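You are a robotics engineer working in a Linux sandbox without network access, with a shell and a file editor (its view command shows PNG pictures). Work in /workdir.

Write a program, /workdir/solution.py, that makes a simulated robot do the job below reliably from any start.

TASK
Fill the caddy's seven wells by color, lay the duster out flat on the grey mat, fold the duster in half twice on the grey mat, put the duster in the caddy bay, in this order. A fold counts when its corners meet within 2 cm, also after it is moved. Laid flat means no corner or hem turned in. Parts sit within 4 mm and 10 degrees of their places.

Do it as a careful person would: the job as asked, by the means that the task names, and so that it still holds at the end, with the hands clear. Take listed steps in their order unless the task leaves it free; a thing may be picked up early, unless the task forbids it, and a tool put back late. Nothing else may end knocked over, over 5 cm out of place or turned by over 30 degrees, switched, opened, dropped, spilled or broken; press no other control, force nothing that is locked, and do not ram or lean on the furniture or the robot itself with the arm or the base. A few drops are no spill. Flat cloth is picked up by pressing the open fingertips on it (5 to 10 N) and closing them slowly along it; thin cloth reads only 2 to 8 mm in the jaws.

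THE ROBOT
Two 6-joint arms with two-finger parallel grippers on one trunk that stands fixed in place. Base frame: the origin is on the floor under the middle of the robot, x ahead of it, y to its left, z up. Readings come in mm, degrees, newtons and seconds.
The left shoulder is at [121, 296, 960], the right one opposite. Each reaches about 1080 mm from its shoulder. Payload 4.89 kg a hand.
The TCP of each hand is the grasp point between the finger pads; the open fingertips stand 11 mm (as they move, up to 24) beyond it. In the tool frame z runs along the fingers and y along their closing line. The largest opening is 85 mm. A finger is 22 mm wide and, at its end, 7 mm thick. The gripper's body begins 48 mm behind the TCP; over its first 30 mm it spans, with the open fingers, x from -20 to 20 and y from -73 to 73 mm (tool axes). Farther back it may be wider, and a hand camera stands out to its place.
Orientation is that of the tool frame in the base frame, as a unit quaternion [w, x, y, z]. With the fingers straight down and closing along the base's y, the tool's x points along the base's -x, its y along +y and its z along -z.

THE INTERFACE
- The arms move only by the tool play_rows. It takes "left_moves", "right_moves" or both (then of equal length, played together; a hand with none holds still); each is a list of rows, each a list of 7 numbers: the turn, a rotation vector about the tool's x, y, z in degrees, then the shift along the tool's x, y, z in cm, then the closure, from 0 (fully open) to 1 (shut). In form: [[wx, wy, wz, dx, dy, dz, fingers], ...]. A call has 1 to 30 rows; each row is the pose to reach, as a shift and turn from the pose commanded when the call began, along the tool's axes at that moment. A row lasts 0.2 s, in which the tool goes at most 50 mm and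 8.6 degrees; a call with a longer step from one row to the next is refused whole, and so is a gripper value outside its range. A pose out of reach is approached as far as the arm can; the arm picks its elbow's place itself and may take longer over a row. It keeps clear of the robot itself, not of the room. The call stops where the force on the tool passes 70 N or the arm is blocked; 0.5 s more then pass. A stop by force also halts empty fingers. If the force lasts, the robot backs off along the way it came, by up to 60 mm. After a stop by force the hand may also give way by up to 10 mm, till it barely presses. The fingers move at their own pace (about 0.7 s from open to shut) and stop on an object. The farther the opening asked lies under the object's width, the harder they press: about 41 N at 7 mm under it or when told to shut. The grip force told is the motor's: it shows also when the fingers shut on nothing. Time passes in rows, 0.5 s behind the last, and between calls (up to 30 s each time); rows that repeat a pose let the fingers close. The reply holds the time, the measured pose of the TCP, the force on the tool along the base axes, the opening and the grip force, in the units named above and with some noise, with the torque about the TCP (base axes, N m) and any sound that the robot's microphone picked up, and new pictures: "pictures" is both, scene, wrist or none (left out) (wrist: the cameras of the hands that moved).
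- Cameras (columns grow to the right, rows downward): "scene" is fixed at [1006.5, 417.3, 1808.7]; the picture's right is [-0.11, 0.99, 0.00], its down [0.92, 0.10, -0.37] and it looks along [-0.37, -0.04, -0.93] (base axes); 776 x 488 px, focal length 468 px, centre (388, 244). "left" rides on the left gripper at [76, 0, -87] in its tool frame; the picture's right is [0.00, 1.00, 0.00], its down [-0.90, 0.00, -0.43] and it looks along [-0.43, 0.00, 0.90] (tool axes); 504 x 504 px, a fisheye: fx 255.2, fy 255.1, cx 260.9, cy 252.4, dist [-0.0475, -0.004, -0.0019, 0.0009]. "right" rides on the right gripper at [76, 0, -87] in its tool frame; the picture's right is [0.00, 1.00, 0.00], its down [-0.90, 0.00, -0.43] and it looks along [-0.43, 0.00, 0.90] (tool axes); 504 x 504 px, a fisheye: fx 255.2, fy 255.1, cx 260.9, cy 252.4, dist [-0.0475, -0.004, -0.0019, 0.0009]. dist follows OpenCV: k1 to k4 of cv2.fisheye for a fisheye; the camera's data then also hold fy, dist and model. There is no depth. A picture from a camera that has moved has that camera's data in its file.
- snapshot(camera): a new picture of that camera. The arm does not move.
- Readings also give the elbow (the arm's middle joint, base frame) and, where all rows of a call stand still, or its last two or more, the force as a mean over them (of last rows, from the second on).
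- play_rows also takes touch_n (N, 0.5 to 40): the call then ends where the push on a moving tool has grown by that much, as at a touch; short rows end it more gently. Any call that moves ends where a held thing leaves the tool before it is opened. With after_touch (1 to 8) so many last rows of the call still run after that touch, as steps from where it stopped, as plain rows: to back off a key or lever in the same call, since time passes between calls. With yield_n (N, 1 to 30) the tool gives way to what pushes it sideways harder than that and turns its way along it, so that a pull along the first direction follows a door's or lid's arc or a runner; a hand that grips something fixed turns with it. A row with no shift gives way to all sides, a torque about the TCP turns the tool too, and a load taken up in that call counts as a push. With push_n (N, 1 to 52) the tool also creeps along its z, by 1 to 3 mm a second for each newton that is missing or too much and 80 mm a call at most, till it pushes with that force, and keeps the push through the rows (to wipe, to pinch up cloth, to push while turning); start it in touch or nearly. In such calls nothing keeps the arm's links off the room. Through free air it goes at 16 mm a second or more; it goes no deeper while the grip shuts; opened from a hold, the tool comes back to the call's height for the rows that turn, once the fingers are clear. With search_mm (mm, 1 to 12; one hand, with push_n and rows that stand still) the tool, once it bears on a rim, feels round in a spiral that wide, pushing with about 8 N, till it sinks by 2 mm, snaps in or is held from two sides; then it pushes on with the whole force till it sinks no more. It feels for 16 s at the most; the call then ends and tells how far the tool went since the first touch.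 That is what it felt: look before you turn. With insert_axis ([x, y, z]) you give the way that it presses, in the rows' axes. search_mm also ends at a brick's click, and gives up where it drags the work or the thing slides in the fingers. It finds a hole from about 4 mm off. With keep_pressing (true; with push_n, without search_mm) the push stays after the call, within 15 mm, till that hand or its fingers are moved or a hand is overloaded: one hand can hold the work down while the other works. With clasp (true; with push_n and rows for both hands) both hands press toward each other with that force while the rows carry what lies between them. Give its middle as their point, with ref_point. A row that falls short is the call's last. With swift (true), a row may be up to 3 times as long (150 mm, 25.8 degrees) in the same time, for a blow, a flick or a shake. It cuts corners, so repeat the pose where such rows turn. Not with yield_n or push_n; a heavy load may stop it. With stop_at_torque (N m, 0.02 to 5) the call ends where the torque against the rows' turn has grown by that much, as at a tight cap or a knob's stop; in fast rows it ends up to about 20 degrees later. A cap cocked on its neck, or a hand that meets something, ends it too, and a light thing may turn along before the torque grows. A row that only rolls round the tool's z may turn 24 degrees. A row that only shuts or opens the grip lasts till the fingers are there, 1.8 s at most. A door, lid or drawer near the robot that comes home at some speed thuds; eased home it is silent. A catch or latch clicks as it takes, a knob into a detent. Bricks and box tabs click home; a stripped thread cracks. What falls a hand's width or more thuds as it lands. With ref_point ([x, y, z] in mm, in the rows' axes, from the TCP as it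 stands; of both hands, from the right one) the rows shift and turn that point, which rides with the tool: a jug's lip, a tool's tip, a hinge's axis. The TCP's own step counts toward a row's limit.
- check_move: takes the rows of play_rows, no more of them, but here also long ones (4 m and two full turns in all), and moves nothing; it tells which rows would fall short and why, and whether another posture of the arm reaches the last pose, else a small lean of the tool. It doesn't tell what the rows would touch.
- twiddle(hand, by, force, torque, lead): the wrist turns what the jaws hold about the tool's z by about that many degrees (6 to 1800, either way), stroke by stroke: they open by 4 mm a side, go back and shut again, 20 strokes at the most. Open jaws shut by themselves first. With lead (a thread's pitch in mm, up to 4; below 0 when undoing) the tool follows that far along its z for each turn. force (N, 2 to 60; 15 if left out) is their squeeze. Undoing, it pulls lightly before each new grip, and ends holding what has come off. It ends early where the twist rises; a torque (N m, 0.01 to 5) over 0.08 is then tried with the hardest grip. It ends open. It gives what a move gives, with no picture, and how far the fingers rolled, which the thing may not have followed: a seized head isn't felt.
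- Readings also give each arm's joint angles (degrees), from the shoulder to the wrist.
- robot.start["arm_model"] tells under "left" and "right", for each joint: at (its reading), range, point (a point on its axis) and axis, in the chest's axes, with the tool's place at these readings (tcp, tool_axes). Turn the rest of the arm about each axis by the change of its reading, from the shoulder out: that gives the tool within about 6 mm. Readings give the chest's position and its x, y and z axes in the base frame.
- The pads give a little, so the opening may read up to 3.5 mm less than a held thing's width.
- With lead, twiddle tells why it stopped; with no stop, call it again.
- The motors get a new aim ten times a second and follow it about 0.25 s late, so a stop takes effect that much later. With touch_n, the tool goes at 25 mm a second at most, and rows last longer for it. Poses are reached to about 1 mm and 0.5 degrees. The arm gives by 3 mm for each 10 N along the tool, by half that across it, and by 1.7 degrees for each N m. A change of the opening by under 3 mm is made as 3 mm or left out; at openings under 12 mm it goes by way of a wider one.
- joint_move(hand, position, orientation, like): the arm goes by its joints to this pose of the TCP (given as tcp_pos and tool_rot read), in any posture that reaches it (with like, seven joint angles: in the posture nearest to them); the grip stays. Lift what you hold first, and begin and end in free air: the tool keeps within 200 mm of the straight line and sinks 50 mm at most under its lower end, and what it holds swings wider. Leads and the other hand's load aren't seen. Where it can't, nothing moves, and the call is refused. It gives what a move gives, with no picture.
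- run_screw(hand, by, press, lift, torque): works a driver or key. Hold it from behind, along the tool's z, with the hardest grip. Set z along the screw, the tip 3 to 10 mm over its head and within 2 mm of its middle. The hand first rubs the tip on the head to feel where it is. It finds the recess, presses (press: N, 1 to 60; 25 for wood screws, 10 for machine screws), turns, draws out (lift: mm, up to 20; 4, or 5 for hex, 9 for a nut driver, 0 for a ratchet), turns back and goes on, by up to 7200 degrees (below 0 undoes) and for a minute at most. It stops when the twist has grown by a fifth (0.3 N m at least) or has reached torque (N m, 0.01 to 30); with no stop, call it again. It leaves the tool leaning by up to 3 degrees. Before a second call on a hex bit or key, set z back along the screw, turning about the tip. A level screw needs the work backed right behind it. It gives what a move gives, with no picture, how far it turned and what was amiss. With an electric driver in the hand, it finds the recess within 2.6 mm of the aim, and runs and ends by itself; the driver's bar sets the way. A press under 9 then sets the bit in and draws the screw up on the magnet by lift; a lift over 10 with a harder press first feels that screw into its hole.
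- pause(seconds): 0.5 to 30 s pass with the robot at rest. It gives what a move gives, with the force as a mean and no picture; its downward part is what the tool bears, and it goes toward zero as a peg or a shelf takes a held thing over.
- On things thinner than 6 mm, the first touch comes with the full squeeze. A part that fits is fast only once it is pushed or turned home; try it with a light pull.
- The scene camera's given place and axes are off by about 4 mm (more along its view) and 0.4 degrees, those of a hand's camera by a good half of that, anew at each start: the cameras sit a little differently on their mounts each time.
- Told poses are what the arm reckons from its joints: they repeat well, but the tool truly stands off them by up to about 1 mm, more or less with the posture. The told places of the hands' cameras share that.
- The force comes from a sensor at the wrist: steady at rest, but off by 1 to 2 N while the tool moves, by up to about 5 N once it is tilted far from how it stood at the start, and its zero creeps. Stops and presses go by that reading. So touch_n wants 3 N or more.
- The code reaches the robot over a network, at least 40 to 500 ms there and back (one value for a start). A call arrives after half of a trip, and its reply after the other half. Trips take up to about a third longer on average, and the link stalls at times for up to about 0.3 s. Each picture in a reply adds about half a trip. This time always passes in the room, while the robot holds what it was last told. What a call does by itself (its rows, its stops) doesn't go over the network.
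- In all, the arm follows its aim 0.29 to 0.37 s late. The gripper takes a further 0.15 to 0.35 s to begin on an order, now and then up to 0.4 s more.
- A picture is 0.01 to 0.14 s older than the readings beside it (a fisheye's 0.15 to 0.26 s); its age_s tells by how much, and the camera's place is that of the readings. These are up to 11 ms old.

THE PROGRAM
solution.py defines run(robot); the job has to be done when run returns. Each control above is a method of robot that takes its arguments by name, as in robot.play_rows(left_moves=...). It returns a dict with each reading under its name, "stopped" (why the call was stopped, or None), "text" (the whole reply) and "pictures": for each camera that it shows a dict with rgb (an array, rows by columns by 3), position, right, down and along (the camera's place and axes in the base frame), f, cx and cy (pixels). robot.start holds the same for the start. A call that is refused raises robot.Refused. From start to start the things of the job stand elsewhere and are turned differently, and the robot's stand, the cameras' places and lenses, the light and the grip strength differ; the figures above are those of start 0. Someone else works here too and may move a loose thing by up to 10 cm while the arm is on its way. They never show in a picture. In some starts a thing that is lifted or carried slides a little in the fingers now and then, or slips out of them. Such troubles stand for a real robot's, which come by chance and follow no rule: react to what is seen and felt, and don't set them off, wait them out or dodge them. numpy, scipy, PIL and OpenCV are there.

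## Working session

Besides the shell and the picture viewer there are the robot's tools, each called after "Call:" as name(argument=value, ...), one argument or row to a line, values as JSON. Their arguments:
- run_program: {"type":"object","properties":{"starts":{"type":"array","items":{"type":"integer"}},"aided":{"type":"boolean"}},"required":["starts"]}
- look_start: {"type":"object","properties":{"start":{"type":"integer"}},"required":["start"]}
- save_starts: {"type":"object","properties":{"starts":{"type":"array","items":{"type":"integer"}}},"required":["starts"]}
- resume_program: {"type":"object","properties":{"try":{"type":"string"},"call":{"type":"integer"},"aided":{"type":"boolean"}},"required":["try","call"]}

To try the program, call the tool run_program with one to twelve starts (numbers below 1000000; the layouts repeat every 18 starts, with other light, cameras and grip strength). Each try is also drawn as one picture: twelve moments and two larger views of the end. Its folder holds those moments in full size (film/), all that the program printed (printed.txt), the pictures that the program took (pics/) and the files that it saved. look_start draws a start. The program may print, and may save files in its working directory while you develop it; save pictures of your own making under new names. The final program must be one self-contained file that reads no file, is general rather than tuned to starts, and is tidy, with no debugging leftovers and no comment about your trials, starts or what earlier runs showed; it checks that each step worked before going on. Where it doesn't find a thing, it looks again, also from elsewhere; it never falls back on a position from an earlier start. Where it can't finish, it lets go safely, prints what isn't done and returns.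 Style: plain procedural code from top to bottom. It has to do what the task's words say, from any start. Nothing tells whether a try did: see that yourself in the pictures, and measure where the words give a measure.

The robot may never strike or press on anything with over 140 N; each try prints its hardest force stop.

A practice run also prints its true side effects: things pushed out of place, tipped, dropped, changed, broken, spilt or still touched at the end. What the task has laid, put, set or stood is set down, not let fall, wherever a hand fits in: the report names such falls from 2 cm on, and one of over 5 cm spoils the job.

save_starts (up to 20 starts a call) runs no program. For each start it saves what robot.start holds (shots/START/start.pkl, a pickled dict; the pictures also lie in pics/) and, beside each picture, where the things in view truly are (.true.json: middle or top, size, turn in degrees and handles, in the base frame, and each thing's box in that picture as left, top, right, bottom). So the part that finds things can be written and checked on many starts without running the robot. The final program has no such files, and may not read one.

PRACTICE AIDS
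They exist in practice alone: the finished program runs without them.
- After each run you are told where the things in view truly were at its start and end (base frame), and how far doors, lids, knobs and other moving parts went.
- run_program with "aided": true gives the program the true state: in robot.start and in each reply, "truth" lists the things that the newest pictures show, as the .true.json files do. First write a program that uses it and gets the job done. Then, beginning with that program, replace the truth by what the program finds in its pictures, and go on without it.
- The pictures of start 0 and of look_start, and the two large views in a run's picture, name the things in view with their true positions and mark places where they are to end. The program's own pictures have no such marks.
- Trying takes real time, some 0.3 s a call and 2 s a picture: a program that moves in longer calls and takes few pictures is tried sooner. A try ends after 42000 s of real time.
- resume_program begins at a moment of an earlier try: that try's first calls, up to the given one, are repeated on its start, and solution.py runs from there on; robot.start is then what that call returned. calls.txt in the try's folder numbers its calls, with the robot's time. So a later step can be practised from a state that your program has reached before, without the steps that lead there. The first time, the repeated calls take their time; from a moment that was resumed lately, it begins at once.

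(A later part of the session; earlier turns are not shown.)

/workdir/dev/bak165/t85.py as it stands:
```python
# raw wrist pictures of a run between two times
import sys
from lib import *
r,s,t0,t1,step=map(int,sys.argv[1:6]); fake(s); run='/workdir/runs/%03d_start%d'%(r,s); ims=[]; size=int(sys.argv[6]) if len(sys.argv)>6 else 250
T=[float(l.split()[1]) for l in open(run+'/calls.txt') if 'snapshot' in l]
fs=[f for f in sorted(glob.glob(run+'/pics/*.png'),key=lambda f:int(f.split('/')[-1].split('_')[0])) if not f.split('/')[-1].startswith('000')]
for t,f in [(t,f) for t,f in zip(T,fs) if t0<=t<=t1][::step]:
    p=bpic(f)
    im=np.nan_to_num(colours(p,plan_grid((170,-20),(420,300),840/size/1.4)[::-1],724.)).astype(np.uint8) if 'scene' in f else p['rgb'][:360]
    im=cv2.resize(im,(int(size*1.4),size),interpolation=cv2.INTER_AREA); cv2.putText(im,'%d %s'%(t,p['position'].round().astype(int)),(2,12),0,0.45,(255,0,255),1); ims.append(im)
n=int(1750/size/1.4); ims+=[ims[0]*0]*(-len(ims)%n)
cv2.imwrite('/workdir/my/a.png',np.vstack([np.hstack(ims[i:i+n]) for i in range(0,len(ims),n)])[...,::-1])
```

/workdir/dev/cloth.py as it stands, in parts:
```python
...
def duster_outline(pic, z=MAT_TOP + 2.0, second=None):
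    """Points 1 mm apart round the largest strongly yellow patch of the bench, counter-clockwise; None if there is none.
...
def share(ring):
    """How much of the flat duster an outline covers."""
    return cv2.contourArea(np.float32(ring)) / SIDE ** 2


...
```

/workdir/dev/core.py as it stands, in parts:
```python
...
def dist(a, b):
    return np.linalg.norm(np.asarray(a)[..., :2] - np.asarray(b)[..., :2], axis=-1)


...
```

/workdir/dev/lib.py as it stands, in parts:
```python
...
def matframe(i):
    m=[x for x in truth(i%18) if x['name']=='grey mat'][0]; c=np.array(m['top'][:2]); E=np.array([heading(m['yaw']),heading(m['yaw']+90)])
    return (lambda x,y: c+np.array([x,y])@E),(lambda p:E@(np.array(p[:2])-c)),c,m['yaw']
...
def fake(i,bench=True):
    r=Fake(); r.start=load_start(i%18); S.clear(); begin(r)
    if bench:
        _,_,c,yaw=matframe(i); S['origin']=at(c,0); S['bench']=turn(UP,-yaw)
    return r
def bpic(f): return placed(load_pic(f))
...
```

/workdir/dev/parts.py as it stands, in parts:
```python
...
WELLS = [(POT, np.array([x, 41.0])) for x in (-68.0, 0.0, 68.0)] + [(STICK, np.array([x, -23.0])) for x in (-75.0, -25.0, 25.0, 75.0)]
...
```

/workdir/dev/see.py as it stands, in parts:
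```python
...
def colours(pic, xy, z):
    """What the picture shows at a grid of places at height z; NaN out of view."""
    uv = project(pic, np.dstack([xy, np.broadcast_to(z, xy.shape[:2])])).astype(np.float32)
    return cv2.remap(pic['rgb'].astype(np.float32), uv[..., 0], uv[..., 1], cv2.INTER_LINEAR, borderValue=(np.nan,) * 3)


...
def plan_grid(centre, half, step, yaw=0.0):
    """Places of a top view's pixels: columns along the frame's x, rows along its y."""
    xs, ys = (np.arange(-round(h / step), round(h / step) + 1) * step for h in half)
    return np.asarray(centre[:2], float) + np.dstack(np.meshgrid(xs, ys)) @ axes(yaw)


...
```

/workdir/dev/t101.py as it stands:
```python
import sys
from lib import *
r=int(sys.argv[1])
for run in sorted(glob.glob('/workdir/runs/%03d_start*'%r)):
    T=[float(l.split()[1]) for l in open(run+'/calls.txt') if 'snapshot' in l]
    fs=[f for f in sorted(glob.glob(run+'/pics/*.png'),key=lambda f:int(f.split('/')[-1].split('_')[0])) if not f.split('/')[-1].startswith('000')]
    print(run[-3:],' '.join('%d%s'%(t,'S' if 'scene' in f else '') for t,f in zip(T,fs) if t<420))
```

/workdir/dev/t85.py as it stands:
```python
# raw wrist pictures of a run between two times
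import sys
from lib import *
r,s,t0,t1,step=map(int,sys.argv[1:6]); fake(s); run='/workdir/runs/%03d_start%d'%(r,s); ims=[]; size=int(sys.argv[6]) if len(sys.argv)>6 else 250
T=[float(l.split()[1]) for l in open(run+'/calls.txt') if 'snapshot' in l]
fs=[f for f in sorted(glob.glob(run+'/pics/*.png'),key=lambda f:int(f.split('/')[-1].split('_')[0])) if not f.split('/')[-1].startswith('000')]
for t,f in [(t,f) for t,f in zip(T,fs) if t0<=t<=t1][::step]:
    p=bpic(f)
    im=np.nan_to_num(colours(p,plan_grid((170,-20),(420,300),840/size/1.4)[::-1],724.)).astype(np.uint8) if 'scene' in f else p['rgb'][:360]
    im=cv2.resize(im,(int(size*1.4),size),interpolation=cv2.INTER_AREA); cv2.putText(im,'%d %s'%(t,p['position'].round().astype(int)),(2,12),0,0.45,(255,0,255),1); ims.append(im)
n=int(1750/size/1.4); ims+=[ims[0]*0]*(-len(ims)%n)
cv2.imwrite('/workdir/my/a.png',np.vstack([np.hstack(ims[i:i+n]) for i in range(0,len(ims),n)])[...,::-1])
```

Call:
run_program(
  starts=[306,307,308,309,310,311,312,313,314,315,316,317],
)

```text
start 306: the program ran to its end; ended at 576 s after 251 calls; force stops 0; side effects: none; picture: runs/176_start306/film.png
truly, at the start (base frame, mm): paint pot middle [902.0, 544.0, 746.0], turned -174.0 degrees; paint pot middle [1018.0, 430.0, 746.0], turned 88.0 degrees; paint pot middle [834.0, 450.0, 746.0], turned -53.0 degrees; wax stick middle [976.0, 555.0, 745.0], turned -111.0 degrees; wax stick middle [899.0, 426.0, 745.0], turned 79.0 degrees; wax stick middle [957.0, 597.0, 745.0], turned 116.0 degrees; wax stick middle [907.0, 341.0, 745.0], turned 9.0 degrees; duster middle [750.0, 270.0, 736.0], its own corners [[678.0, 295.0, 721.0], [650.0, 208.0, 721.0], [849.0, 327.0, 722.0], [785.0, 398.0, 722.0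]], 35% lying open; grey mat top [582.0, 547.0, 722.0], turned -45.0 degrees; caddy bay top [862.0, 108.0, 726.0], turned -45.0 degrees; work shorts middle [310.0, 776.0, 746.0], its own corners (two of the hem, then the upper outer ends) [[384.0, 811.0, 721.0], [265.0, 680.0, 721.0], [314.0, 787.0, 741.0], [342.0, 773.0, 748.0]], the middle of its top edge [389.0, 798.0, 744.0], 21% lying open
truly, at the end (base frame, mm): paint pot middle [951.0, 294.0, 752.0], turned 168.0 degrees; paint pot middle [1000.0, 246.0, 752.0], turned 82.0 degrees; paint pot middle [1048.0, 197.0, 752.0], turned -65.0 degrees; wax stick middle [902.0, 253.0, 751.0], turned -147.0 degrees; wax stick middle [937.0, 218.0, 751.0], turned 60.0 degrees; wax stick middle [971.0, 183.0, 751.0], turned 111.0 degrees; wax stick middle [1007.0, 148.0, 751.0], turned -2.0 degrees; duster middle [859.0, 109.0, 729.0], its own corners [[856.0, 207.0, 728.0], [857.0, 207.0, 733.0], [867.0, 209.0, 727.0], [864.0, 207.0, 727.0]], 26% lying open; grey mat top [582.0, 547.0, 722.0], turned -45.0 degrees; caddy bay top [862.0, 108.0, 726.0], turned -45.0 degrees; folded work shorts middle [71.0, 1007.0, 744.0], turned -44.0 degrees; folded work shorts middle [63.0, 1006.0, 728.0], turned -46.0 degrees; work shorts middle [310.0, 776.0, 746.0], its own corners (two of the hem, then the upper outer ends) [[384.0, 811.0, 721.0], [265.0, 680.0, 721.0], [314.0, 787.0, 741.0], [342.0, 773.0, 748.0]], the middle of its top edge [389.0, 798.0, 744.0], 21% lying open

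start 307: the program ran to its end; ended at 3000 s after 1271 calls; force stops 0; side effects: none; picture: runs/176_start307/film.png
truly, at the start (base frame, mm): paint pot middle [1038.0, -258.0, 746.0], turned 143.0 degrees; paint pot middle [924.0, -332.0, 746.0], turned -59.0 degrees; paint pot middle [851.0, -309.0, 746.0], turned 107.0 degrees; wax stick middle [900.0, -214.0, 745.0], turned -147.0 degrees; wax stick middle [949.0, -224.0, 745.0], turned -159.0 degrees; wax stick middle [1002.0, -322.0, 745.0], turned 23.0 degrees; wax stick middle [954.0, -394.0, 745.0], turned -109.0 degrees; duster middle [661.0, -273.0, 737.0], its own corners [[633.0, -238.0, 721.0], [553.0, -273.0, 721.0], [793.0, -291.0, 721.0], [759.0, -189.0, 722.0]], 32% lying open; grey mat top [798.0, 25.0, 722.0], turned -90.0 degrees; caddy bay top [686.0, -483.0, 726.0], turned -90.0 degrees; touch-up caddy middle [748.0, -483.0, 738.0], turned -90.0 degrees
truly, at the end (base frame, mm): paint pot middle [880.0, -415.0, 752.0], turned 125.0 degrees; paint pot middle [880.0, -483.0, 752.0], turned -70.0 degrees; paint pot middle [879.0, -550.0, 752.0], turned 96.0 degrees; wax stick middle [815.0, -408.0, 751.0], turned -163.0 degrees; wax stick middle [815.0, -457.0, 751.0], turned -170.0 degrees; wax stick middle [816.0, -507.0, 751.0], turned 11.0 degrees; wax stick middle [816.0, -557.0, 751.0], turned -122.0 degrees; duster middle [682.0, -479.0, 729.0], its own corners [[750.0, -405.0, 734.0], [752.0, -412.0, 733.0], [754.0, -415.0, 727.0], [750.0, -407.0, 735.0]], 25% lying open; grey mat top [798.0, 25.0, 722.0], turned -90.0 degrees; caddy bay top [686.0, -483.0, 726.0], turned -90.0 degrees; touch-up caddy middle [748.0, -483.0, 738.0], turned -90.0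 degrees

start 308: the program ran to its end; ended at 530 s after 249 calls; force stops 0; side effects: none; picture: runs/176_start308/film.png
truly, at the start (base frame, mm): paint pot middle [976.0, 505.0, 746.0], turned -54.0 degrees; paint pot middle [882.0, 413.0, 746.0], turned -129.0 degrees; paint pot middle [1037.0, 422.0, 746.0], turned 6.0 degrees; wax stick middle [801.0, 396.0, 745.0], turned -110.0 degrees; wax stick middle [822.0, 462.0, 745.0], turned 156.0 degrees; wax stick middle [890.0, 506.0, 745.0], turned -163.0 degrees; wax stick middle [864.0, 334.0, 745.0], turned 61.0 degrees; duster middle [702.0, 249.0, 734.0], its own corners [[645.0, 282.0, 721.0], [618.0, 176.0, 721.0], [809.0, 311.0, 722.0], [704.0, 382.0, 722.0]], 36% lying open; grey mat top [582.0, 547.0, 722.0], turned -45.0 degrees; caddy bay top [862.0, 108.0, 726.0], turned -45.0 degrees
truly, at the end (base frame, mm): paint pot middle [952.0, 293.0, 752.0], turned -66.0 degrees; paint pot middle [999.0, 246.0, 752.0], turned -141.0 degrees; paint pot middle [1048.0, 198.0, 752.0], turned 6.0 degrees; wax stick middle [902.0, 253.0, 751.0], turned -122.0 degrees; wax stick middle [937.0, 217.0, 751.0], turned 138.0 degrees; wax stick middle [972.0, 182.0, 751.0], turned 174.0 degrees; wax stick middle [1008.0, 146.0, 751.0], turned 51.0 degrees; duster middle [861.0, 112.0, 729.0], its own corners [[860.0, 213.0, 727.0], [861.0, 211.0, 735.0], [870.0, 211.0, 727.0], [866.0, 208.0, 727.0]], 26% lying open; grey mat top [582.0, 547.0, 722.0], turned -45.0 degrees; caddy bay top [862.0, 108.0, 726.0], turned -45.0 degrees; folded work shorts middle [71.0, 1007.0, 744.0], turned -44.0 degrees; folded work shorts middle [63.0, 1006.0, 728.0], turned -46.0 degrees; work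 shorts middle [310.0, 776.0, 746.0], its own corners (two of the hem, then the upper outer ends) [[384.0, 811.0, 721.0], [265.0, 680.0, 721.0], [314.0, 787.0, 741.0], [342.0, 773.0, 748.0]], the middle of its top edge [389.0, 798.0, 744.0], 21% lying open

start 309: the program ran to its end; ended at 1704 s after 690 calls; force stops 0; side effects: none; picture: runs/176_start309/film.png
truly, at the start (base frame, mm): paint pot middle [931.0, -249.0, 746.0], turned -151.0 degrees; paint pot middle [926.0, -325.0, 746.0], turned 73.0 degrees; paint pot middle [1018.0, -252.0, 746.0], turned 13.0 degrees; wax stick middle [869.0, -263.0, 745.0], turned -116.0 degrees; wax stick middle [827.0, -264.0, 745.0], turned -18.0 degrees; wax stick middle [1026.0, -364.0, 745.0], turned 45.0 degrees; wax stick middle [830.0, -346.0, 745.0], turned -105.0 degrees; duster middle [654.0, -272.0, 735.0], its own corners [[638.0, -208.0, 721.0], [557.0, -256.0, 721.0], [773.0, -309.0, 721.0], [727.0, -180.0, 722.0]], 32% lying open; grey mat top [798.0, 25.0, 722.0], turned -90.0 degrees; caddy bay top [686.0, -483.0, 726.0], turned -90.0 degrees; touch-up caddy middle [748.0, -483.0, 738.0], turned -90.0 degrees; work shorts middle [768.0, 380.0, 746.0], its own corners (two of the hem, then the upper outer ends) [[845.0, 352.0, 721.0], [668.0, 344.0, 721.0], [779.0, 384.0, 741.0], [789.0, 355.0, 748.0]], the middle of its top edge [840.0, 339.0, 744.0], 21% lying open
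truly, at the end (base frame, mm): paint pot middle [880.0, -415.0, 752.0], turned -164.0 degrees; paint pot middle [881.0, -483.0, 752.0], turned 61.0 degrees; paint pot middle [880.0, -550.0, 752.0], turned -6.0 degrees; wax stick middle [816.0, -408.0, 751.0], turned -128.0 degrees; wax stick middle [817.0, -459.0, 751.0], turned -30.0 degrees; wax stick middle [816.0, -508.0, 751.0], turned 33.0 degrees; wax stick middle [816.0, -558.0, 751.0], turned -123.0 degrees; duster middle [686.0, -479.0, 729.0], its own corners [[768.0, -419.0, 734.0], [760.0, -420.0, 727.0], [755.0, -417.0, 730.0], [767.0, -417.0, 731.0]], 26% lying open; grey mat top [798.0, 25.0, 722.0], turned -90.0 degrees; caddy bay top [686.0, -483.0, 726.0], turned -90.0 degrees; touch-up caddy middle [748.0, -483.0, 738.0], turned -90.0 degrees

start 310: the program ran to its end; ended at 852 s after 367 calls; force stops 0; side effects: none; picture: runs/176_start310/film.png
truly, at the start (base frame, mm): paint pot middle [943.0, 476.0, 746.0], turned 171.0 degrees; paint pot middle [767.0, 414.0, 746.0], turned -110.0 degrees; paint pot middle [876.0, 512.0, 746.0], turned -42.0 degrees; wax stick middle [897.0, 418.0, 745.0], turned -79.0 degrees; wax stick middle [1024.0, 444.0, 745.0], turned -57.0 degrees; wax stick middle [818.0, 451.0, 745.0], turned 143.0 degrees; wax stick middle [993.0, 343.0, 745.0], turned 149.0 degrees; duster middle [702.0, 254.0, 734.0], its own corners [[618.0, 275.0, 721.0], [609.0, 188.0, 721.0], [796.0, 315.0, 721.0], [699.0, 380.0, 728.0]], 37% lying open; grey mat top [582.0, 547.0, 722.0], turned -45.0 degrees; caddy bay top [862.0, 108.0, 726.0], turned -45.0 degrees; work shorts middle [310.0, 776.0, 746.0], its own corners (two of the hem,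 then the upper outer ends) [[384.0, 811.0, 721.0], [265.0, 680.0, 721.0], [314.0, 787.0, 741.0], [342.0, 773.0, 748.0]], the middle of its top edge [389.0, 798.0, 744.0], 21% lying open
truly, at the end (base frame, mm): paint pot middle [952.0, 293.0, 752.0], turned 159.0 degrees; paint pot middle [1000.0, 246.0, 752.0], turned -122.0 degrees; paint pot middle [1047.0, 198.0, 752.0], turned -60.0 degrees; wax stick middle [901.0, 253.0, 751.0], turned -90.0 degrees; wax stick middle [936.0, 218.0, 751.0], turned -74.0 degrees; wax stick middle [972.0, 182.0, 751.0], turned 125.0 degrees; wax stick middle [1008.0, 147.0, 751.0], turned 137.0 degrees; duster middle [861.0, 110.0, 729.0], its own corners [[856.0, 204.0, 733.0], [864.0, 207.0, 727.0], [870.0, 211.0, 727.0], [857.0, 210.0, 734.0]], 26% lying open; grey mat top [582.0, 547.0, 722.0], turned -45.0 degrees; caddy bay top [862.0, 108.0, 726.0], turned -45.0 degrees; folded work shorts middle [71.0, 1007.0, 744.0], turned -44.0 degrees; folded work shorts middle [63.0, 1006.0, 728.0], turned -46.0 degrees; work shorts middle [310.0, 776.0, 746.0], its own corners (two of the hem, then the upper outer ends) [[384.0, 811.0, 721.0], [265.0, 680.0, 721.0], [314.0, 787.0, 741.0], [342.0, 773.0, 748.0]], the middle of its top edge [389.0, 798.0, 744.0], 21% lying open

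start 311: the program ran to its end; ended at 741 s after 312 calls; force stops 0; side effects: none; picture: runs/176_start311/film.png
truly, at the start (base frame, mm): paint pot middle [936.0, 420.0, 746.0], turned 73.0 degrees; paint pot middle [863.0, 345.0, 746.0], turned -86.0 degrees; paint pot middle [847.0, 467.0, 746.0], turned -79.0 degrees; wax stick middle [1041.0, 483.0, 745.0], turned 9.0 degrees; wax stick middle [928.0, 497.0, 745.0], turned 20.0 degrees; wax stick middle [898.0, 585.0, 745.0], turned -138.0 degrees; wax stick middle [793.0, 375.0, 745.0], turned -44.0 degrees; duster middle [707.0, 240.0, 736.0], its own corners [[630.0, 251.0, 721.0], [630.0, 160.0, 721.0], [795.0, 314.0, 721.0], [693.0, 366.0, 722.0]], 36% lying open; grey mat top [582.0, 547.0, 722.0], turned -45.0 degrees; caddy bay top [862.0, 108.0, 726.0], turned -45.0 degrees; work shorts middle [310.0, 776.0, 746.0], its own corners (two of the hem, then the upper outer ends) [[384.0, 811.0, 721.0], [265.0, 680.0, 721.0], [314.0, 787.0, 741.0], [342.0, 773.0, 748.0]], the middle of its top edge [389.0, 798.0, 744.0], 21% lying open
truly, at the end (base frame, mm): paint pot middle [952.0, 294.0, 752.0], turned 61.0 degrees; paint pot middle [1000.0, 246.0, 752.0], turned -92.0 degrees; paint pot middle [1048.0, 198.0, 752.0], turned -89.0 degrees; wax stick middle [900.0, 254.0, 751.0], turned -20.0 degrees; wax stick middle [937.0, 219.0, 751.0], turned 1.0 degrees; wax stick middle [972.0, 183.0, 751.0], turned -163.0 degrees; wax stick middle [1007.0, 148.0, 751.0], turned -56.0 degrees; duster middle [859.0, 109.0, 729.0], its own corners [[859.0, 207.0, 727.0], [857.0, 206.0, 731.0], [868.0, 207.0, 727.0], [863.0, 207.0, 727.0]], 26% lying open; grey mat top [582.0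, 547.0, 722.0], turned -45.0 degrees; caddy bay top [862.0, 108.0, 726.0], turned -45.0 degrees; folded work shorts middle [71.0, 1007.0, 744.0], turned -44.0 degrees; folded work shorts middle [63.0, 1006.0, 728.0], turned -46.0 degrees; work shorts middle [310.0, 776.0, 746.0], its own corners (two of the hem, then the upper outer ends) [[384.0, 811.0, 721.0], [265.0, 680.0, 721.0], [314.0, 787.0, 741.0], [342.0, 773.0, 748.0]], the middle of its top edge [389.0, 798.0, 744.0], 21% lying open

start 312: the program ran to its end; ended at 1565 s after 680 calls; force stops 0; side effects: none; picture: runs/176_start312/film.png
truly, at the start (base frame, mm): paint pot middle [918.0, -287.0, 746.0], turned 0.0 degrees; paint pot middle [859.0, -245.0, 746.0], turned -91.0 degrees; paint pot middle [976.0, -399.0, 746.0], turned 124.0 degrees; wax stick middle [851.0, -353.0, 745.0], turned -121.0 degrees; wax stick middle [915.0, -385.0, 745.0], turned 36.0 degrees; wax stick middle [990.0, -343.0, 745.0], turned 77.0 degrees; wax stick middle [832.0, -303.0, 745.0], turned -73.0 degrees; duster middle [671.0, -317.0, 735.0], its own corners [[634.0, -251.0, 721.0], [564.0, -301.0, 721.0], [776.0, -351.0, 721.0], [789.0, -227.0, 722.0]], 37% lying open; grey mat top [798.0, -25.0, 722.0], turned -90.0 degrees; caddy bay top [686.0, -533.0, 726.0], turned -90.0 degrees; touch-up caddy middle [748.0, -533.0, 738.0], turned -90.0 degrees
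truly, at the end (base frame, mm): paint pot middle [880.0, -465.0, 752.0], turned -17.0 degrees; paint pot middle [881.0, -532.0, 752.0], turned -109.0 degrees; paint pot middle [879.0, -600.0, 752.0], turned 124.0 degrees; wax stick middle [816.0, -458.0, 751.0], turned -133.0 degrees; wax stick middle [816.0, -509.0, 751.0], turned 28.0 degrees; wax stick middle [816.0, -558.0, 751.0], turned 59.0 degrees; wax stick middle [816.0, -607.0, 751.0], turned -91.0 degrees; duster middle [682.0, -529.0, 730.0], its own corners [[743.0, -457.0, 728.0], [744.0, -457.0, 727.0], [754.0, -458.0, 735.0], [745.0, -451.0, 730.0]], 27% lying open; grey mat top [798.0, -25.0, 722.0], turned -90.0 degrees; caddy bay top [686.0, -533.0, 726.0], turned -90.0 degrees

start 313: the program ran to its end; ended at 1021 s after 433 calls; force stops 0; side effects: none; picture: runs/176_start313/film.png
truly, at the start (base frame, mm): paint pot middle [1065.0, -389.0, 746.0], turned -119.0 degrees; paint pot middle [873.0, -339.0, 746.0], turned -111.0 degrees; paint pot middle [923.0, -250.0, 746.0], turned -110.0 degrees; wax stick middle [970.0, -359.0, 745.0], turned -23.0 degrees; wax stick middle [861.0, -268.0, 745.0], turned -41.0 degrees; wax stick middle [998.0, -273.0, 745.0], turned -60.0 degrees; wax stick middle [943.0, -404.0, 745.0], turned -59.0 degrees; duster middle [674.0, -317.0, 735.0], its own corners [[637.0, -254.0, 721.0], [563.0, -313.0, 721.0], [805.0, -355.0, 721.0], [771.0, -225.0, 726.0]], 34% lying open; grey mat top [798.0, -25.0, 722.0], turned -90.0 degrees; caddy bay top [686.0, -533.0, 726.0], turned -90.0 degrees; touch-up caddy middle [748.0, -533.0, 738.0], turned -90.0 degrees
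truly, at the end (base frame, mm): paint pot middle [880.0, -466.0, 752.0], turned -143.0 degrees; paint pot middle [879.0, -533.0, 752.0], turned -122.0 degrees; paint pot middle [880.0, -602.0, 752.0], turned -134.0 degrees; wax stick middle [815.0, -458.0, 751.0], turned -35.0 degrees; wax stick middle [815.0, -507.0, 751.0], turned -59.0 degrees; wax stick middle [815.0, -558.0, 751.0], turned -84.0 degrees; wax stick middle [815.0, -607.0, 751.0], turned -72.0 degrees; duster middle [688.0, -530.0, 729.0], its own corners [[761.0, -466.0, 727.0], [757.0, -465.0, 731.0], [759.0, -461.0, 733.0], [760.0, -461.0, 734.0]], 26% lying open; grey mat top [798.0, -25.0, 722.0], turned -90.0 degrees; caddy bay top [686.0, -533.0, 726.0], turned -90.0 degrees; touch-up caddy middle [748.0, -533.0, 738.0], turned -90.0 degrees

start 314: the program ran to its end; ended at 813 s after 380 calls; force stops 0; side effects: none; picture: runs/176_start314/film.png
truly, at the start (base frame, mm): paint pot middle [954.0, 484.0, 746.0], turned 107.0 degrees; paint pot middle [877.0, 432.0, 746.0], turned 144.0 degrees; paint pot middle [829.0, 476.0, 746.0], turned -65.0 degrees; wax stick middle [841.0, 364.0, 745.0], turned 125.0 degrees; wax stick middle [800.0, 432.0, 745.0], turned -42.0 degrees; wax stick middle [1023.0, 472.0, 745.0], turned 164.0 degrees; wax stick middle [812.0, 393.0, 745.0], turned -44.0 degrees; duster middle [708.0, 234.0, 736.0], its own corners [[627.0, 238.0, 721.0], [631.0, 159.0, 721.0], [794.0, 302.0, 721.0], [736.0, 354.0, 722.0]], 32% lying open; grey mat top [582.0, 547.0, 722.0], turned -45.0 degrees; caddy bay top [862.0, 108.0, 726.0], turned -45.0 degrees; work shorts middle [310.0, 776.0, 746.0], its own corners (two of the hem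, then the upper outer ends) [[384.0, 811.0, 721.0], [265.0, 680.0, 721.0], [314.0, 787.0, 741.0], [342.0, 773.0, 748.0]], the middle of its top edge [389.0, 798.0, 744.0], 21% lying open
truly, at the end (base frame, mm): paint pot middle [951.0, 293.0, 752.0], turned 95.0 degrees; paint pot middle [999.0, 246.0, 752.0], turned 132.0 degrees; paint pot middle [1048.0, 197.0, 752.0], turned -83.0 degrees; wax stick middle [901.0, 253.0, 751.0], turned 132.0 degrees; wax stick middle [936.0, 218.0, 751.0], turned -60.0 degrees; wax stick middle [972.0, 182.0, 751.0], turned 145.0 degrees; wax stick middle [1007.0, 147.0, 751.0], turned -62.0 degrees; duster middle [864.0, 111.0, 729.0], its own corners [[864.0, 210.0, 729.0], [862.0, 206.0, 738.0], [872.0, 209.0, 727.0], [864.0, 209.0, 728.0]], 26% lying open; grey mat top [582.0, 547.0, 722.0], turned -45.0 degrees; caddy bay top [862.0, 108.0, 726.0], turned -45.0 degrees; folded work shorts middle [71.0, 1007.0, 744.0], turned -44.0 degrees; folded work shorts middle [63.0, 1006.0, 728.0], turned -46.0 degrees; work shorts middle [310.0, 776.0, 746.0], its own corners (two of the hem, then the upper outer ends) [[384.0, 811.0, 721.0], [265.0, 680.0, 721.0], [314.0, 787.0, 741.0], [342.0, 773.0, 748.0]], the middle of its top edge [389.0, 798.0, 744.0], 21% lying open

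start 315: the program ran to its end; ended at 2594 s after 1084 calls; force stops 0; side effects: none; picture: runs/176_start315/film.png
truly, at the start (base frame, mm): paint pot middle [837.0, -380.0, 746.0], turned 84.0 degrees; paint pot middle [1025.0, -562.0, 746.0], turned 155.0 degrees; paint pot middle [904.0, -407.0, 746.0], turned 91.0 degrees; wax stick middle [984.0, -450.0, 745.0], turned -4.0 degrees; wax stick middle [886.0, -360.0, 745.0], turned -100.0 degrees; wax stick middle [1026.0, -389.0, 745.0], turned -118.0 degrees; wax stick middle [878.0, -458.0, 745.0], turned -95.0 degrees; duster middle [693.0, -421.0, 735.0], its own corners [[646.0, -349.0, 721.0], [598.0, -427.0, 720.0], [822.0, -448.0, 721.0], [801.0, -345.0, 722.0]], 34% lying open; grey mat top [798.0, -125.0, 722.0], turned -90.0 degrees; caddy bay top [686.0, -633.0, 726.0], turned -90.0 degrees; touch-up caddy middle [748.0, -633.0, 738.0], turned -90.0 degrees
truly, at the end (base frame, mm): paint pot middle [880.0, -565.0, 752.0], turned 60.0 degrees; paint pot middle [880.0, -634.0, 752.0], turned 149.0 degrees; paint pot middle [880.0, -701.0, 752.0], turned 73.0 degrees; wax stick middle [816.0, -558.0, 751.0], turned -16.0 degrees; wax stick middle [816.0, -608.0, 751.0], turned -118.0 degrees; wax stick middle [816.0, -659.0, 751.0], turned -137.0 degrees; wax stick middle [816.0, -708.0, 751.0], turned -115.0 degrees; duster middle [684.0, -633.0, 729.0], its own corners [[749.0, -560.0, 727.0], [752.0, -561.0, 728.0], [758.0, -566.0, 727.0], [754.0, -564.0, 727.0]], 26% lying open; grey mat top [798.0, -125.0, 722.0], turned -90.0 degrees; caddy bay top [686.0, -633.0, 726.0], turned -90.0 degrees

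start 316: the program ran to its end; ended at 3965 s after 1610 calls; force stops 0; side effects: none; picture: runs/176_start316/film.png
truly, at the start (base frame, mm): paint pot middle [1065.0, -381.0, 746.0], turned 90.0 degrees; paint pot middle [1067.0, -164.0, 746.0], turned -118.0 degrees; paint pot middle [944.0, -281.0, 746.0], turned -90.0 degrees; wax stick middle [845.0, -281.0, 745.0], turned -37.0 degrees; wax stick middle [864.0, -209.0, 745.0], turned -16.0 degrees; wax stick middle [821.0, -357.0, 745.0], turned 4.0 degrees; wax stick middle [968.0, -348.0, 745.0], turned -57.0 degrees; duster middle [652.0, -273.0, 734.0], its own corners [[615.0, -212.0, 721.0], [559.0, -262.0, 720.0], [769.0, -301.0, 721.0], [726.0, -175.0, 721.0]], 34% lying open; grey mat top [798.0, 25.0, 722.0], turned -90.0 degrees; caddy bay top [686.0, -483.0, 726.0], turned -90.0 degrees; touch-up caddy middle [748.0, -483.0, 738.0], turned -90.0 degrees; work shorts middle [768.0, 380.0, 746.0], its own corners (two of the hem, then the upper outer ends) [[845.0, 352.0, 721.0], [668.0, 344.0, 721.0], [779.0, 384.0, 741.0], [789.0, 355.0, 748.0]], the middle of its top edge [840.0, 339.0, 744.0], 21% lying open
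truly, at the end (base frame, mm): paint pot middle [880.0, -414.0, 752.0], turned 68.0 degrees; paint pot middle [881.0, -483.0, 752.0], turned -160.0 degrees; paint pot middle [880.0, -549.0, 752.0], turned -103.0 degrees; wax stick middle [816.0, -407.0, 751.0], turned -49.0 degrees; wax stick middle [816.0, -457.0, 751.0], turned 91.0 degrees; wax stick middle [816.0, -507.0, 751.0], turned -8.0 degrees; wax stick middle [817.0, -557.0, 751.0], turned -75.0 degrees; duster middle [684.0, -483.0, 729.0], its own corners [[756.0, -414.0, 727.0], [752.0, -414.0, 728.0], [747.0, -408.0, 731.0], [748.0, -412.0, 738.0]], 27% lying open; grey mat top [798.0, 25.0, 722.0], turned -90.0 degrees; caddy bay top [686.0, -483.0, 726.0], turned -90.0 degrees; touch-up caddy middle [748.0, -483.0, 738.0], turned -90.0 degrees

start 317: the program ran to its end; ended at 2770 s after 1023 calls; force stops 0; side effects: none; picture: runs/176_start317/film.png
truly, at the start (base frame, mm): paint pot middle [878.0, 428.0, 746.0], turned -40.0 degrees; paint pot middle [924.0, 493.0, 746.0], turned 109.0 degrees; paint pot middle [976.0, 416.0, 746.0], turned 28.0 degrees; wax stick middle [830.0, 451.0, 745.0], turned 123.0 degrees; wax stick middle [1029.0, 340.0, 745.0], turned 178.0 degrees; wax stick middle [796.0, 419.0, 745.0], turned 172.0 degrees; wax stick middle [864.0, 327.0, 745.0], turned -44.0 degrees; duster middle [693.0, 249.0, 733.0], its own corners [[626.0, 272.0, 721.0], [609.0, 181.0, 721.0], [793.0, 318.0, 722.0], [709.0, 378.0, 722.0]], 37% lying open; grey mat top [582.0, 547.0, 722.0], turned -45.0 degrees; caddy bay top [862.0, 108.0, 726.0], turned -45.0 degrees
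truly, at the end (base frame, mm): paint pot middle [951.0, 294.0, 752.0], turned -52.0 degrees; paint pot middle [998.0, 246.0, 752.0], turned 97.0 degrees; paint pot middle [1047.0, 198.0, 752.0], turned 22.0 degrees; wax stick middle [901.0, 253.0, 751.0], turned 113.0 degrees; wax stick middle [937.0, 219.0, 751.0], turned 164.0 degrees; wax stick middle [973.0, 183.0, 751.0], turned 160.0 degrees; wax stick middle [1007.0, 148.0, 751.0], turned -56.0 degrees; duster middle [860.0, 112.0, 729.0], its own corners [[859.0, 212.0, 732.0], [856.0, 210.0, 731.0], [859.0, 207.0, 727.0], [862.0, 209.0, 727.0]], 26% lying open; grey mat top [582.0, 547.0, 722.0], turned -45.0 degrees; caddy bay top [862.0, 108.0, 726.0], turned -45.0 degrees; folded work shorts middle [71.0, 1007.0, 744.0], turned -44.0 degrees; folded work shorts middle [63.0, 1006.0, 728.0], turned -46.0 degrees; work shorts middle [310.0, 776.0, 746.0], its own corners (two of the hem, then the upper outer ends) [[384.0, 811.0, 721.0], [265.0, 680.0, 721.0], [314.0, 787.0, 741.0], [342.0, 773.0, 748.0]], the middle of its top edge [389.0, 798.0, 744.0], 21% lying open
```

```bash
cd /workdir/dev; cat > t110.py <<'E'
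from lib import *
C={306:[[856,207,728],[857,207,733],[867,209,727],[864,207,727]],307:[[750,-405,734],[752,-412,733],[754,-415,727],[750,-407,735]],308:[[860,213,727],[861,211,735],[870,211,727],[866,208,727]],309:[[768,-419,734],[760,-420,727],[755,-417,730],[767,-417,731]],310:[[856,204,733],[864,207,727],[870,211,727],[857,210,734]],311:[[859,207,727],[857,206,731],[868,207,727],[863,207,727]],312:[[743,-457,728],[744,-457,727],[754,-458,735],[745,-451,730]],313:[[761,-466,727],[757,-465,731],[759,-461,733],[760,-461,734]],314:[[864,210,729],[862,206,738],[872,209,727],[864,209,728]],315:[[749,-560,727],[752,-561,728],[758,-566,727],[754,-564,727]],316:[[756,-414,727],[752,-414,728],[747,-408,731],[748,-412,738]],317:[[859,212,732],[856,210,731],[859,207,727],[862,209,727]]}
P={306:[951,294,1000,246,1048,197,902,253,937,218,971,183,1007,148],307:[880,-415,880,-483,879,-550,815,-408,815,-457,816,-507,816,-557],308:[952,293,999,246,1048,198,902,253,937,217,972,182,1008,146],309:[880,-415,881,-483,880,-550,816,-408,817,-459,816,-508,816,-558],310:[952,293,1000,246,1047,198,901,253,936,218,972,182,1008,147],311:[952,294,1000,246,1048,198,900,254,937,219,972,183,1007,148],312:[880,-465,881,-532,879,-600,816,-458,816,-509,816,-558,816,-607],313:[880,-466,879,-533,880,-602,815,-458,815,-507,815,-558,815,-607],314:[951,293,999,246,1048,197,901,253,936,218,972,182,1007,147],315:[880,-565,880,-634,880,-701,816,-558,816,-608,816,-659,816,-708],316:[880,-414,881,-483,880,-549,816,-407,816,-457,816,-507,817,-557],317:[951,294,998,246,1047,198,901,253,937,219,973,183,1007,148]}
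cols=[]
for s in C:
    c=np.array(C[s]); w,_,_,_=matframe(s); W=np.array([w(*(np.array([508,41.])+x[1])) for x in WELLS])
    run='/workdir/runs/176_start%d'%s; fake(s)
    T=[float(l.split()[1]) for l in open(run+'/calls.txt') if 'snapshot' in l]
    fs=[f for f in sorted(glob.glob(run+'/pics/*.png'),key=lambda f:int(f.split('/')[-1].split('_')[0])) if not f.split('/')[-1].startswith('000')]
    sc=[i for i,f in enumerate(fs) if 'scene' in f]
    print(s,'corners %.1f'%np.linalg.norm(c[:,None]-c,axis=2).max(),'seats %.1f'%dist(np.reshape(P[s],(7,2)),W).max(),'well pics',sc[1],int(T[sc[1]]),open(run+'/printed.txt').read().strip(), 'scenes',len(sc))
    col=[cv2.resize(np.nan_to_num(colours(bpic(fs[i]),plan_grid((0,-35),(260,260),2.)[::-1],724.)).astype(np.uint8),(145,145),interpolation=cv2.INTER_AREA) for i in sc[-3:]]
    col.append(cv2.resize(np.nan_to_num(colours(bpic(fs[-1]),plan_grid((508,45),(110,80),1.)[::-1],765.)).astype(np.uint8),(145,105),interpolation=cv2.INTER_AREA))
    col.append(cv2.resize(np.nan_to_num(colours(bpic(fs[-3]),plan_grid((508,-112),(110,110),1.)[::-1],730.)).astype(np.uint8),(145,145),interpolation=cv2.INTER_AREA))
    cols.append(np.vstack(col))
cv2.imwrite('/workdir/my/a.png',np.hstack(cols)[...,::-1])
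E
python3 t110.py
```

```text
306 corners 11.8 seats 1.2 well pics 22 236  scenes 6
307 corners 12.8 seats 1.4 well pics 22 201  scenes 57
308 corners 12.0 seats 1.8 well pics 22 208  scenes 6
309 corners 13.7 seats 1.4 well pics 22 213  scenes 27
310 corners 16.8 seats 1.2 well pics 22 219  scenes 12
311 corners 11.7 seats 1.1 well pics 22 243  scenes 9
312 corners 13.1 seats 1.4 well pics 22 193  scenes 29
313 corners 8.7 seats 1.4 well pics 22 216  scenes 17
314 corners 15.2 seats 1.0 well pics 25 238  scenes 12
315 corners 10.8 seats 1.0 well pics 21 196  scenes 45
316 corners 13.7 seats 2.0 well pics 35 396  scenes 69
317 corners 7.3 seats 1.4 well pics 22 241  scenes 42
```

View /workdir/my/a.png

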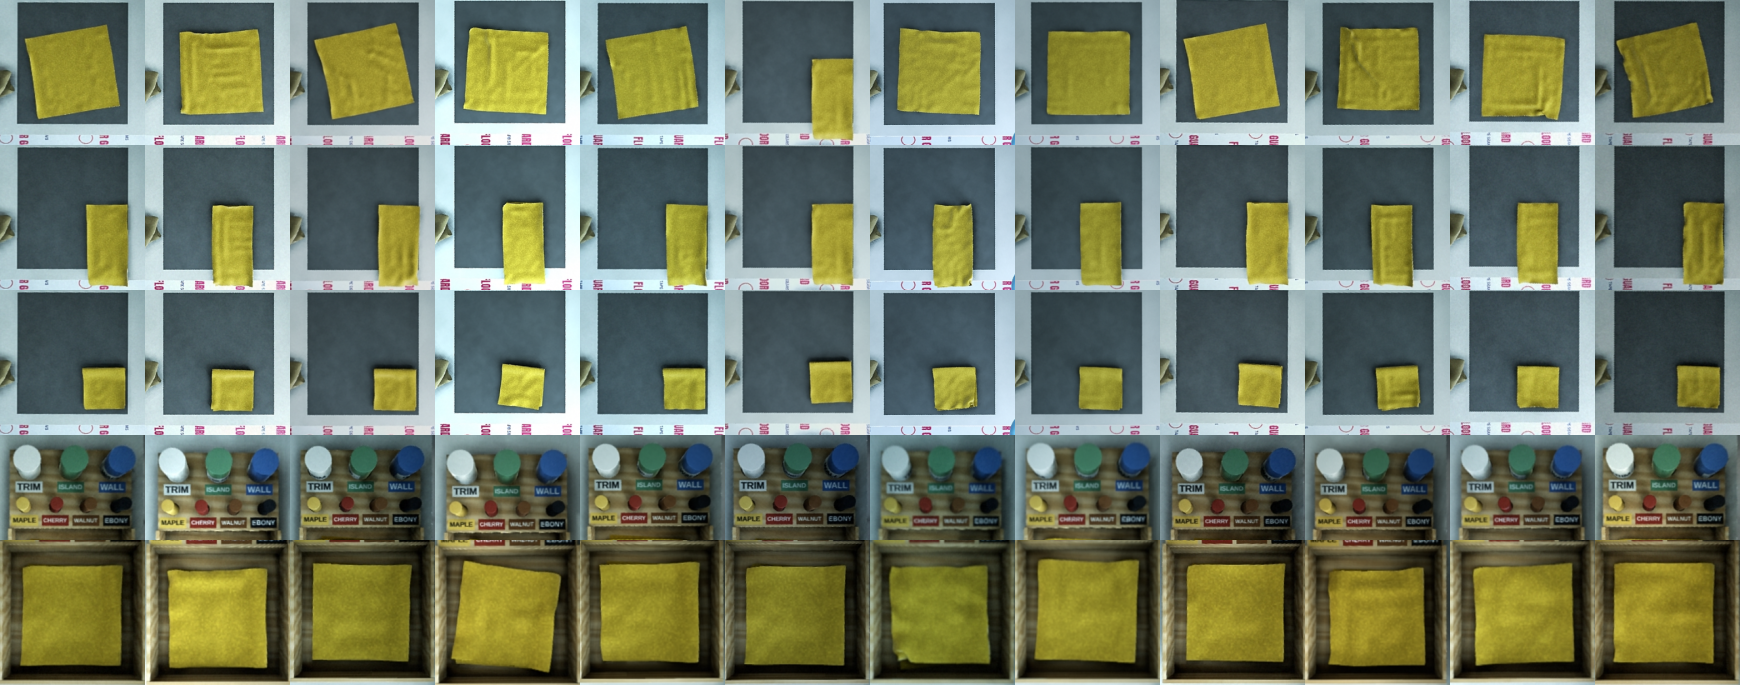

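```bash
cd /workdir/dev; cat > t111.py <<'E'
from lib import *
log=lambda *a:0
ims=[]
for s in range(306,318):
    run='/workdir/runs/176_start%d'%s; fake(s)
    fs=[f for f in sorted(glob.glob(run+'/pics/*.png'),key=lambda f:int(f.split('/')[-1].split('_')[0])) if not f.split('/')[-1].startswith('000')]
    i=next(i for i in range(len(fs)-1,0,-1) if 'scene' in fs[i] and share(duster_outline(bpic(fs[i])))>0.88)
    c=duster_outline(bpic(fs[i])).mean(0)
    im=cv2.resize(np.nan_to_num(colours(bpic(fs[i+1]),plan_grid(c,(195,195),1.)[::-1],724.)).astype(np.uint8),(289,289),interpolation=cv2.INTER_AREA); cv2.putText(im,str(s),(2,14),0,0.5,(255,0,255),1); ims.append(im)
A=np.vstack([np.hstack(ims[:6]),np.hstack(ims[6:])])[...,::-1]
B=np.vstack([cv2.imread('/workdir/my/b%d.png'%i) for i in (1,2)])
cv2.imwrite('/workdir/my/a.png',np.vstack([A,B[:,:A.shape[1]]]))
E
python3 t101.py 176 | grep -E "^31[46]"; python3 t85.py 176 314 20 225 1 125; cp ../my/a.png ../my/b1.png; python3 t85.py 176 316 20 380 1 125; cp ../my/a.png ../my/b2.png; python3 t111.py
```

```text
314 0S 6 13 15 17 20 24 34 45 55 67 77 89 109 112 132 142 154 163 175 185 196 206 217 221 238S 246 274S 284 285 321S 332 333 401S
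316 0S 9 15 18 20 24 28 37 49 59 62 65 81 94 97 110 137 141 153 164 176 186 200 211 215 230 240 252 263 275 303 342 354 374 378 396S 400
```

View /workdir/my/a.png

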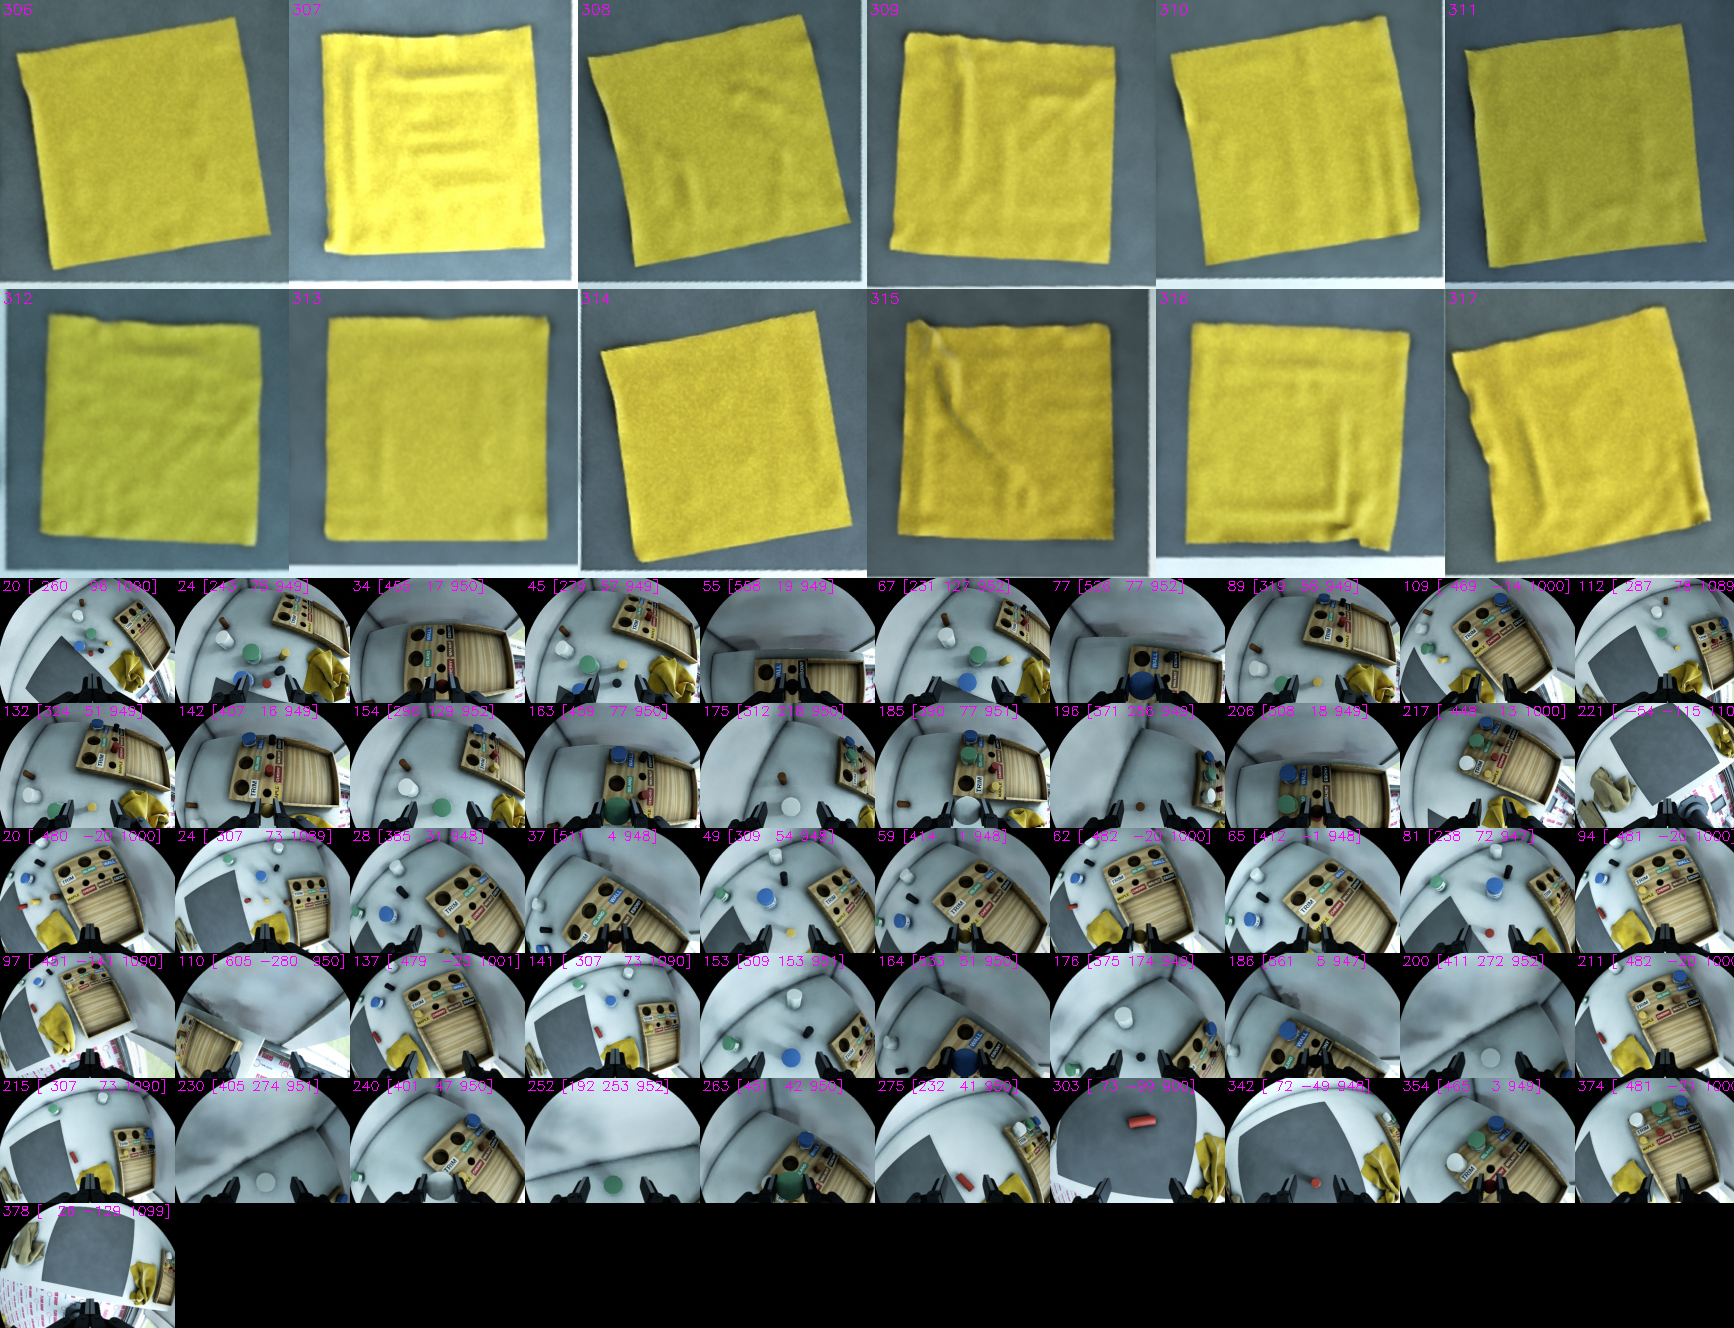

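```bash
cd /workdir; cmp solution.py runs/176_start306/solution.py && echo "solution.py is the tested file"; grep -nE "DBG|dbg_|truth|open\(|pickle|imwrite" solution.py; grep -n "print(" solution.py
```

```text
solution.py is the tested file
1757:        print("Perhaps not done: the folded duster's corners may not meet")
1785:            print('Not done: a well is no longer filled')
1787:        print('Not done: %s (%s)' % ('; '.join(left_to_do) or 'the last look at the wells', trouble))
```

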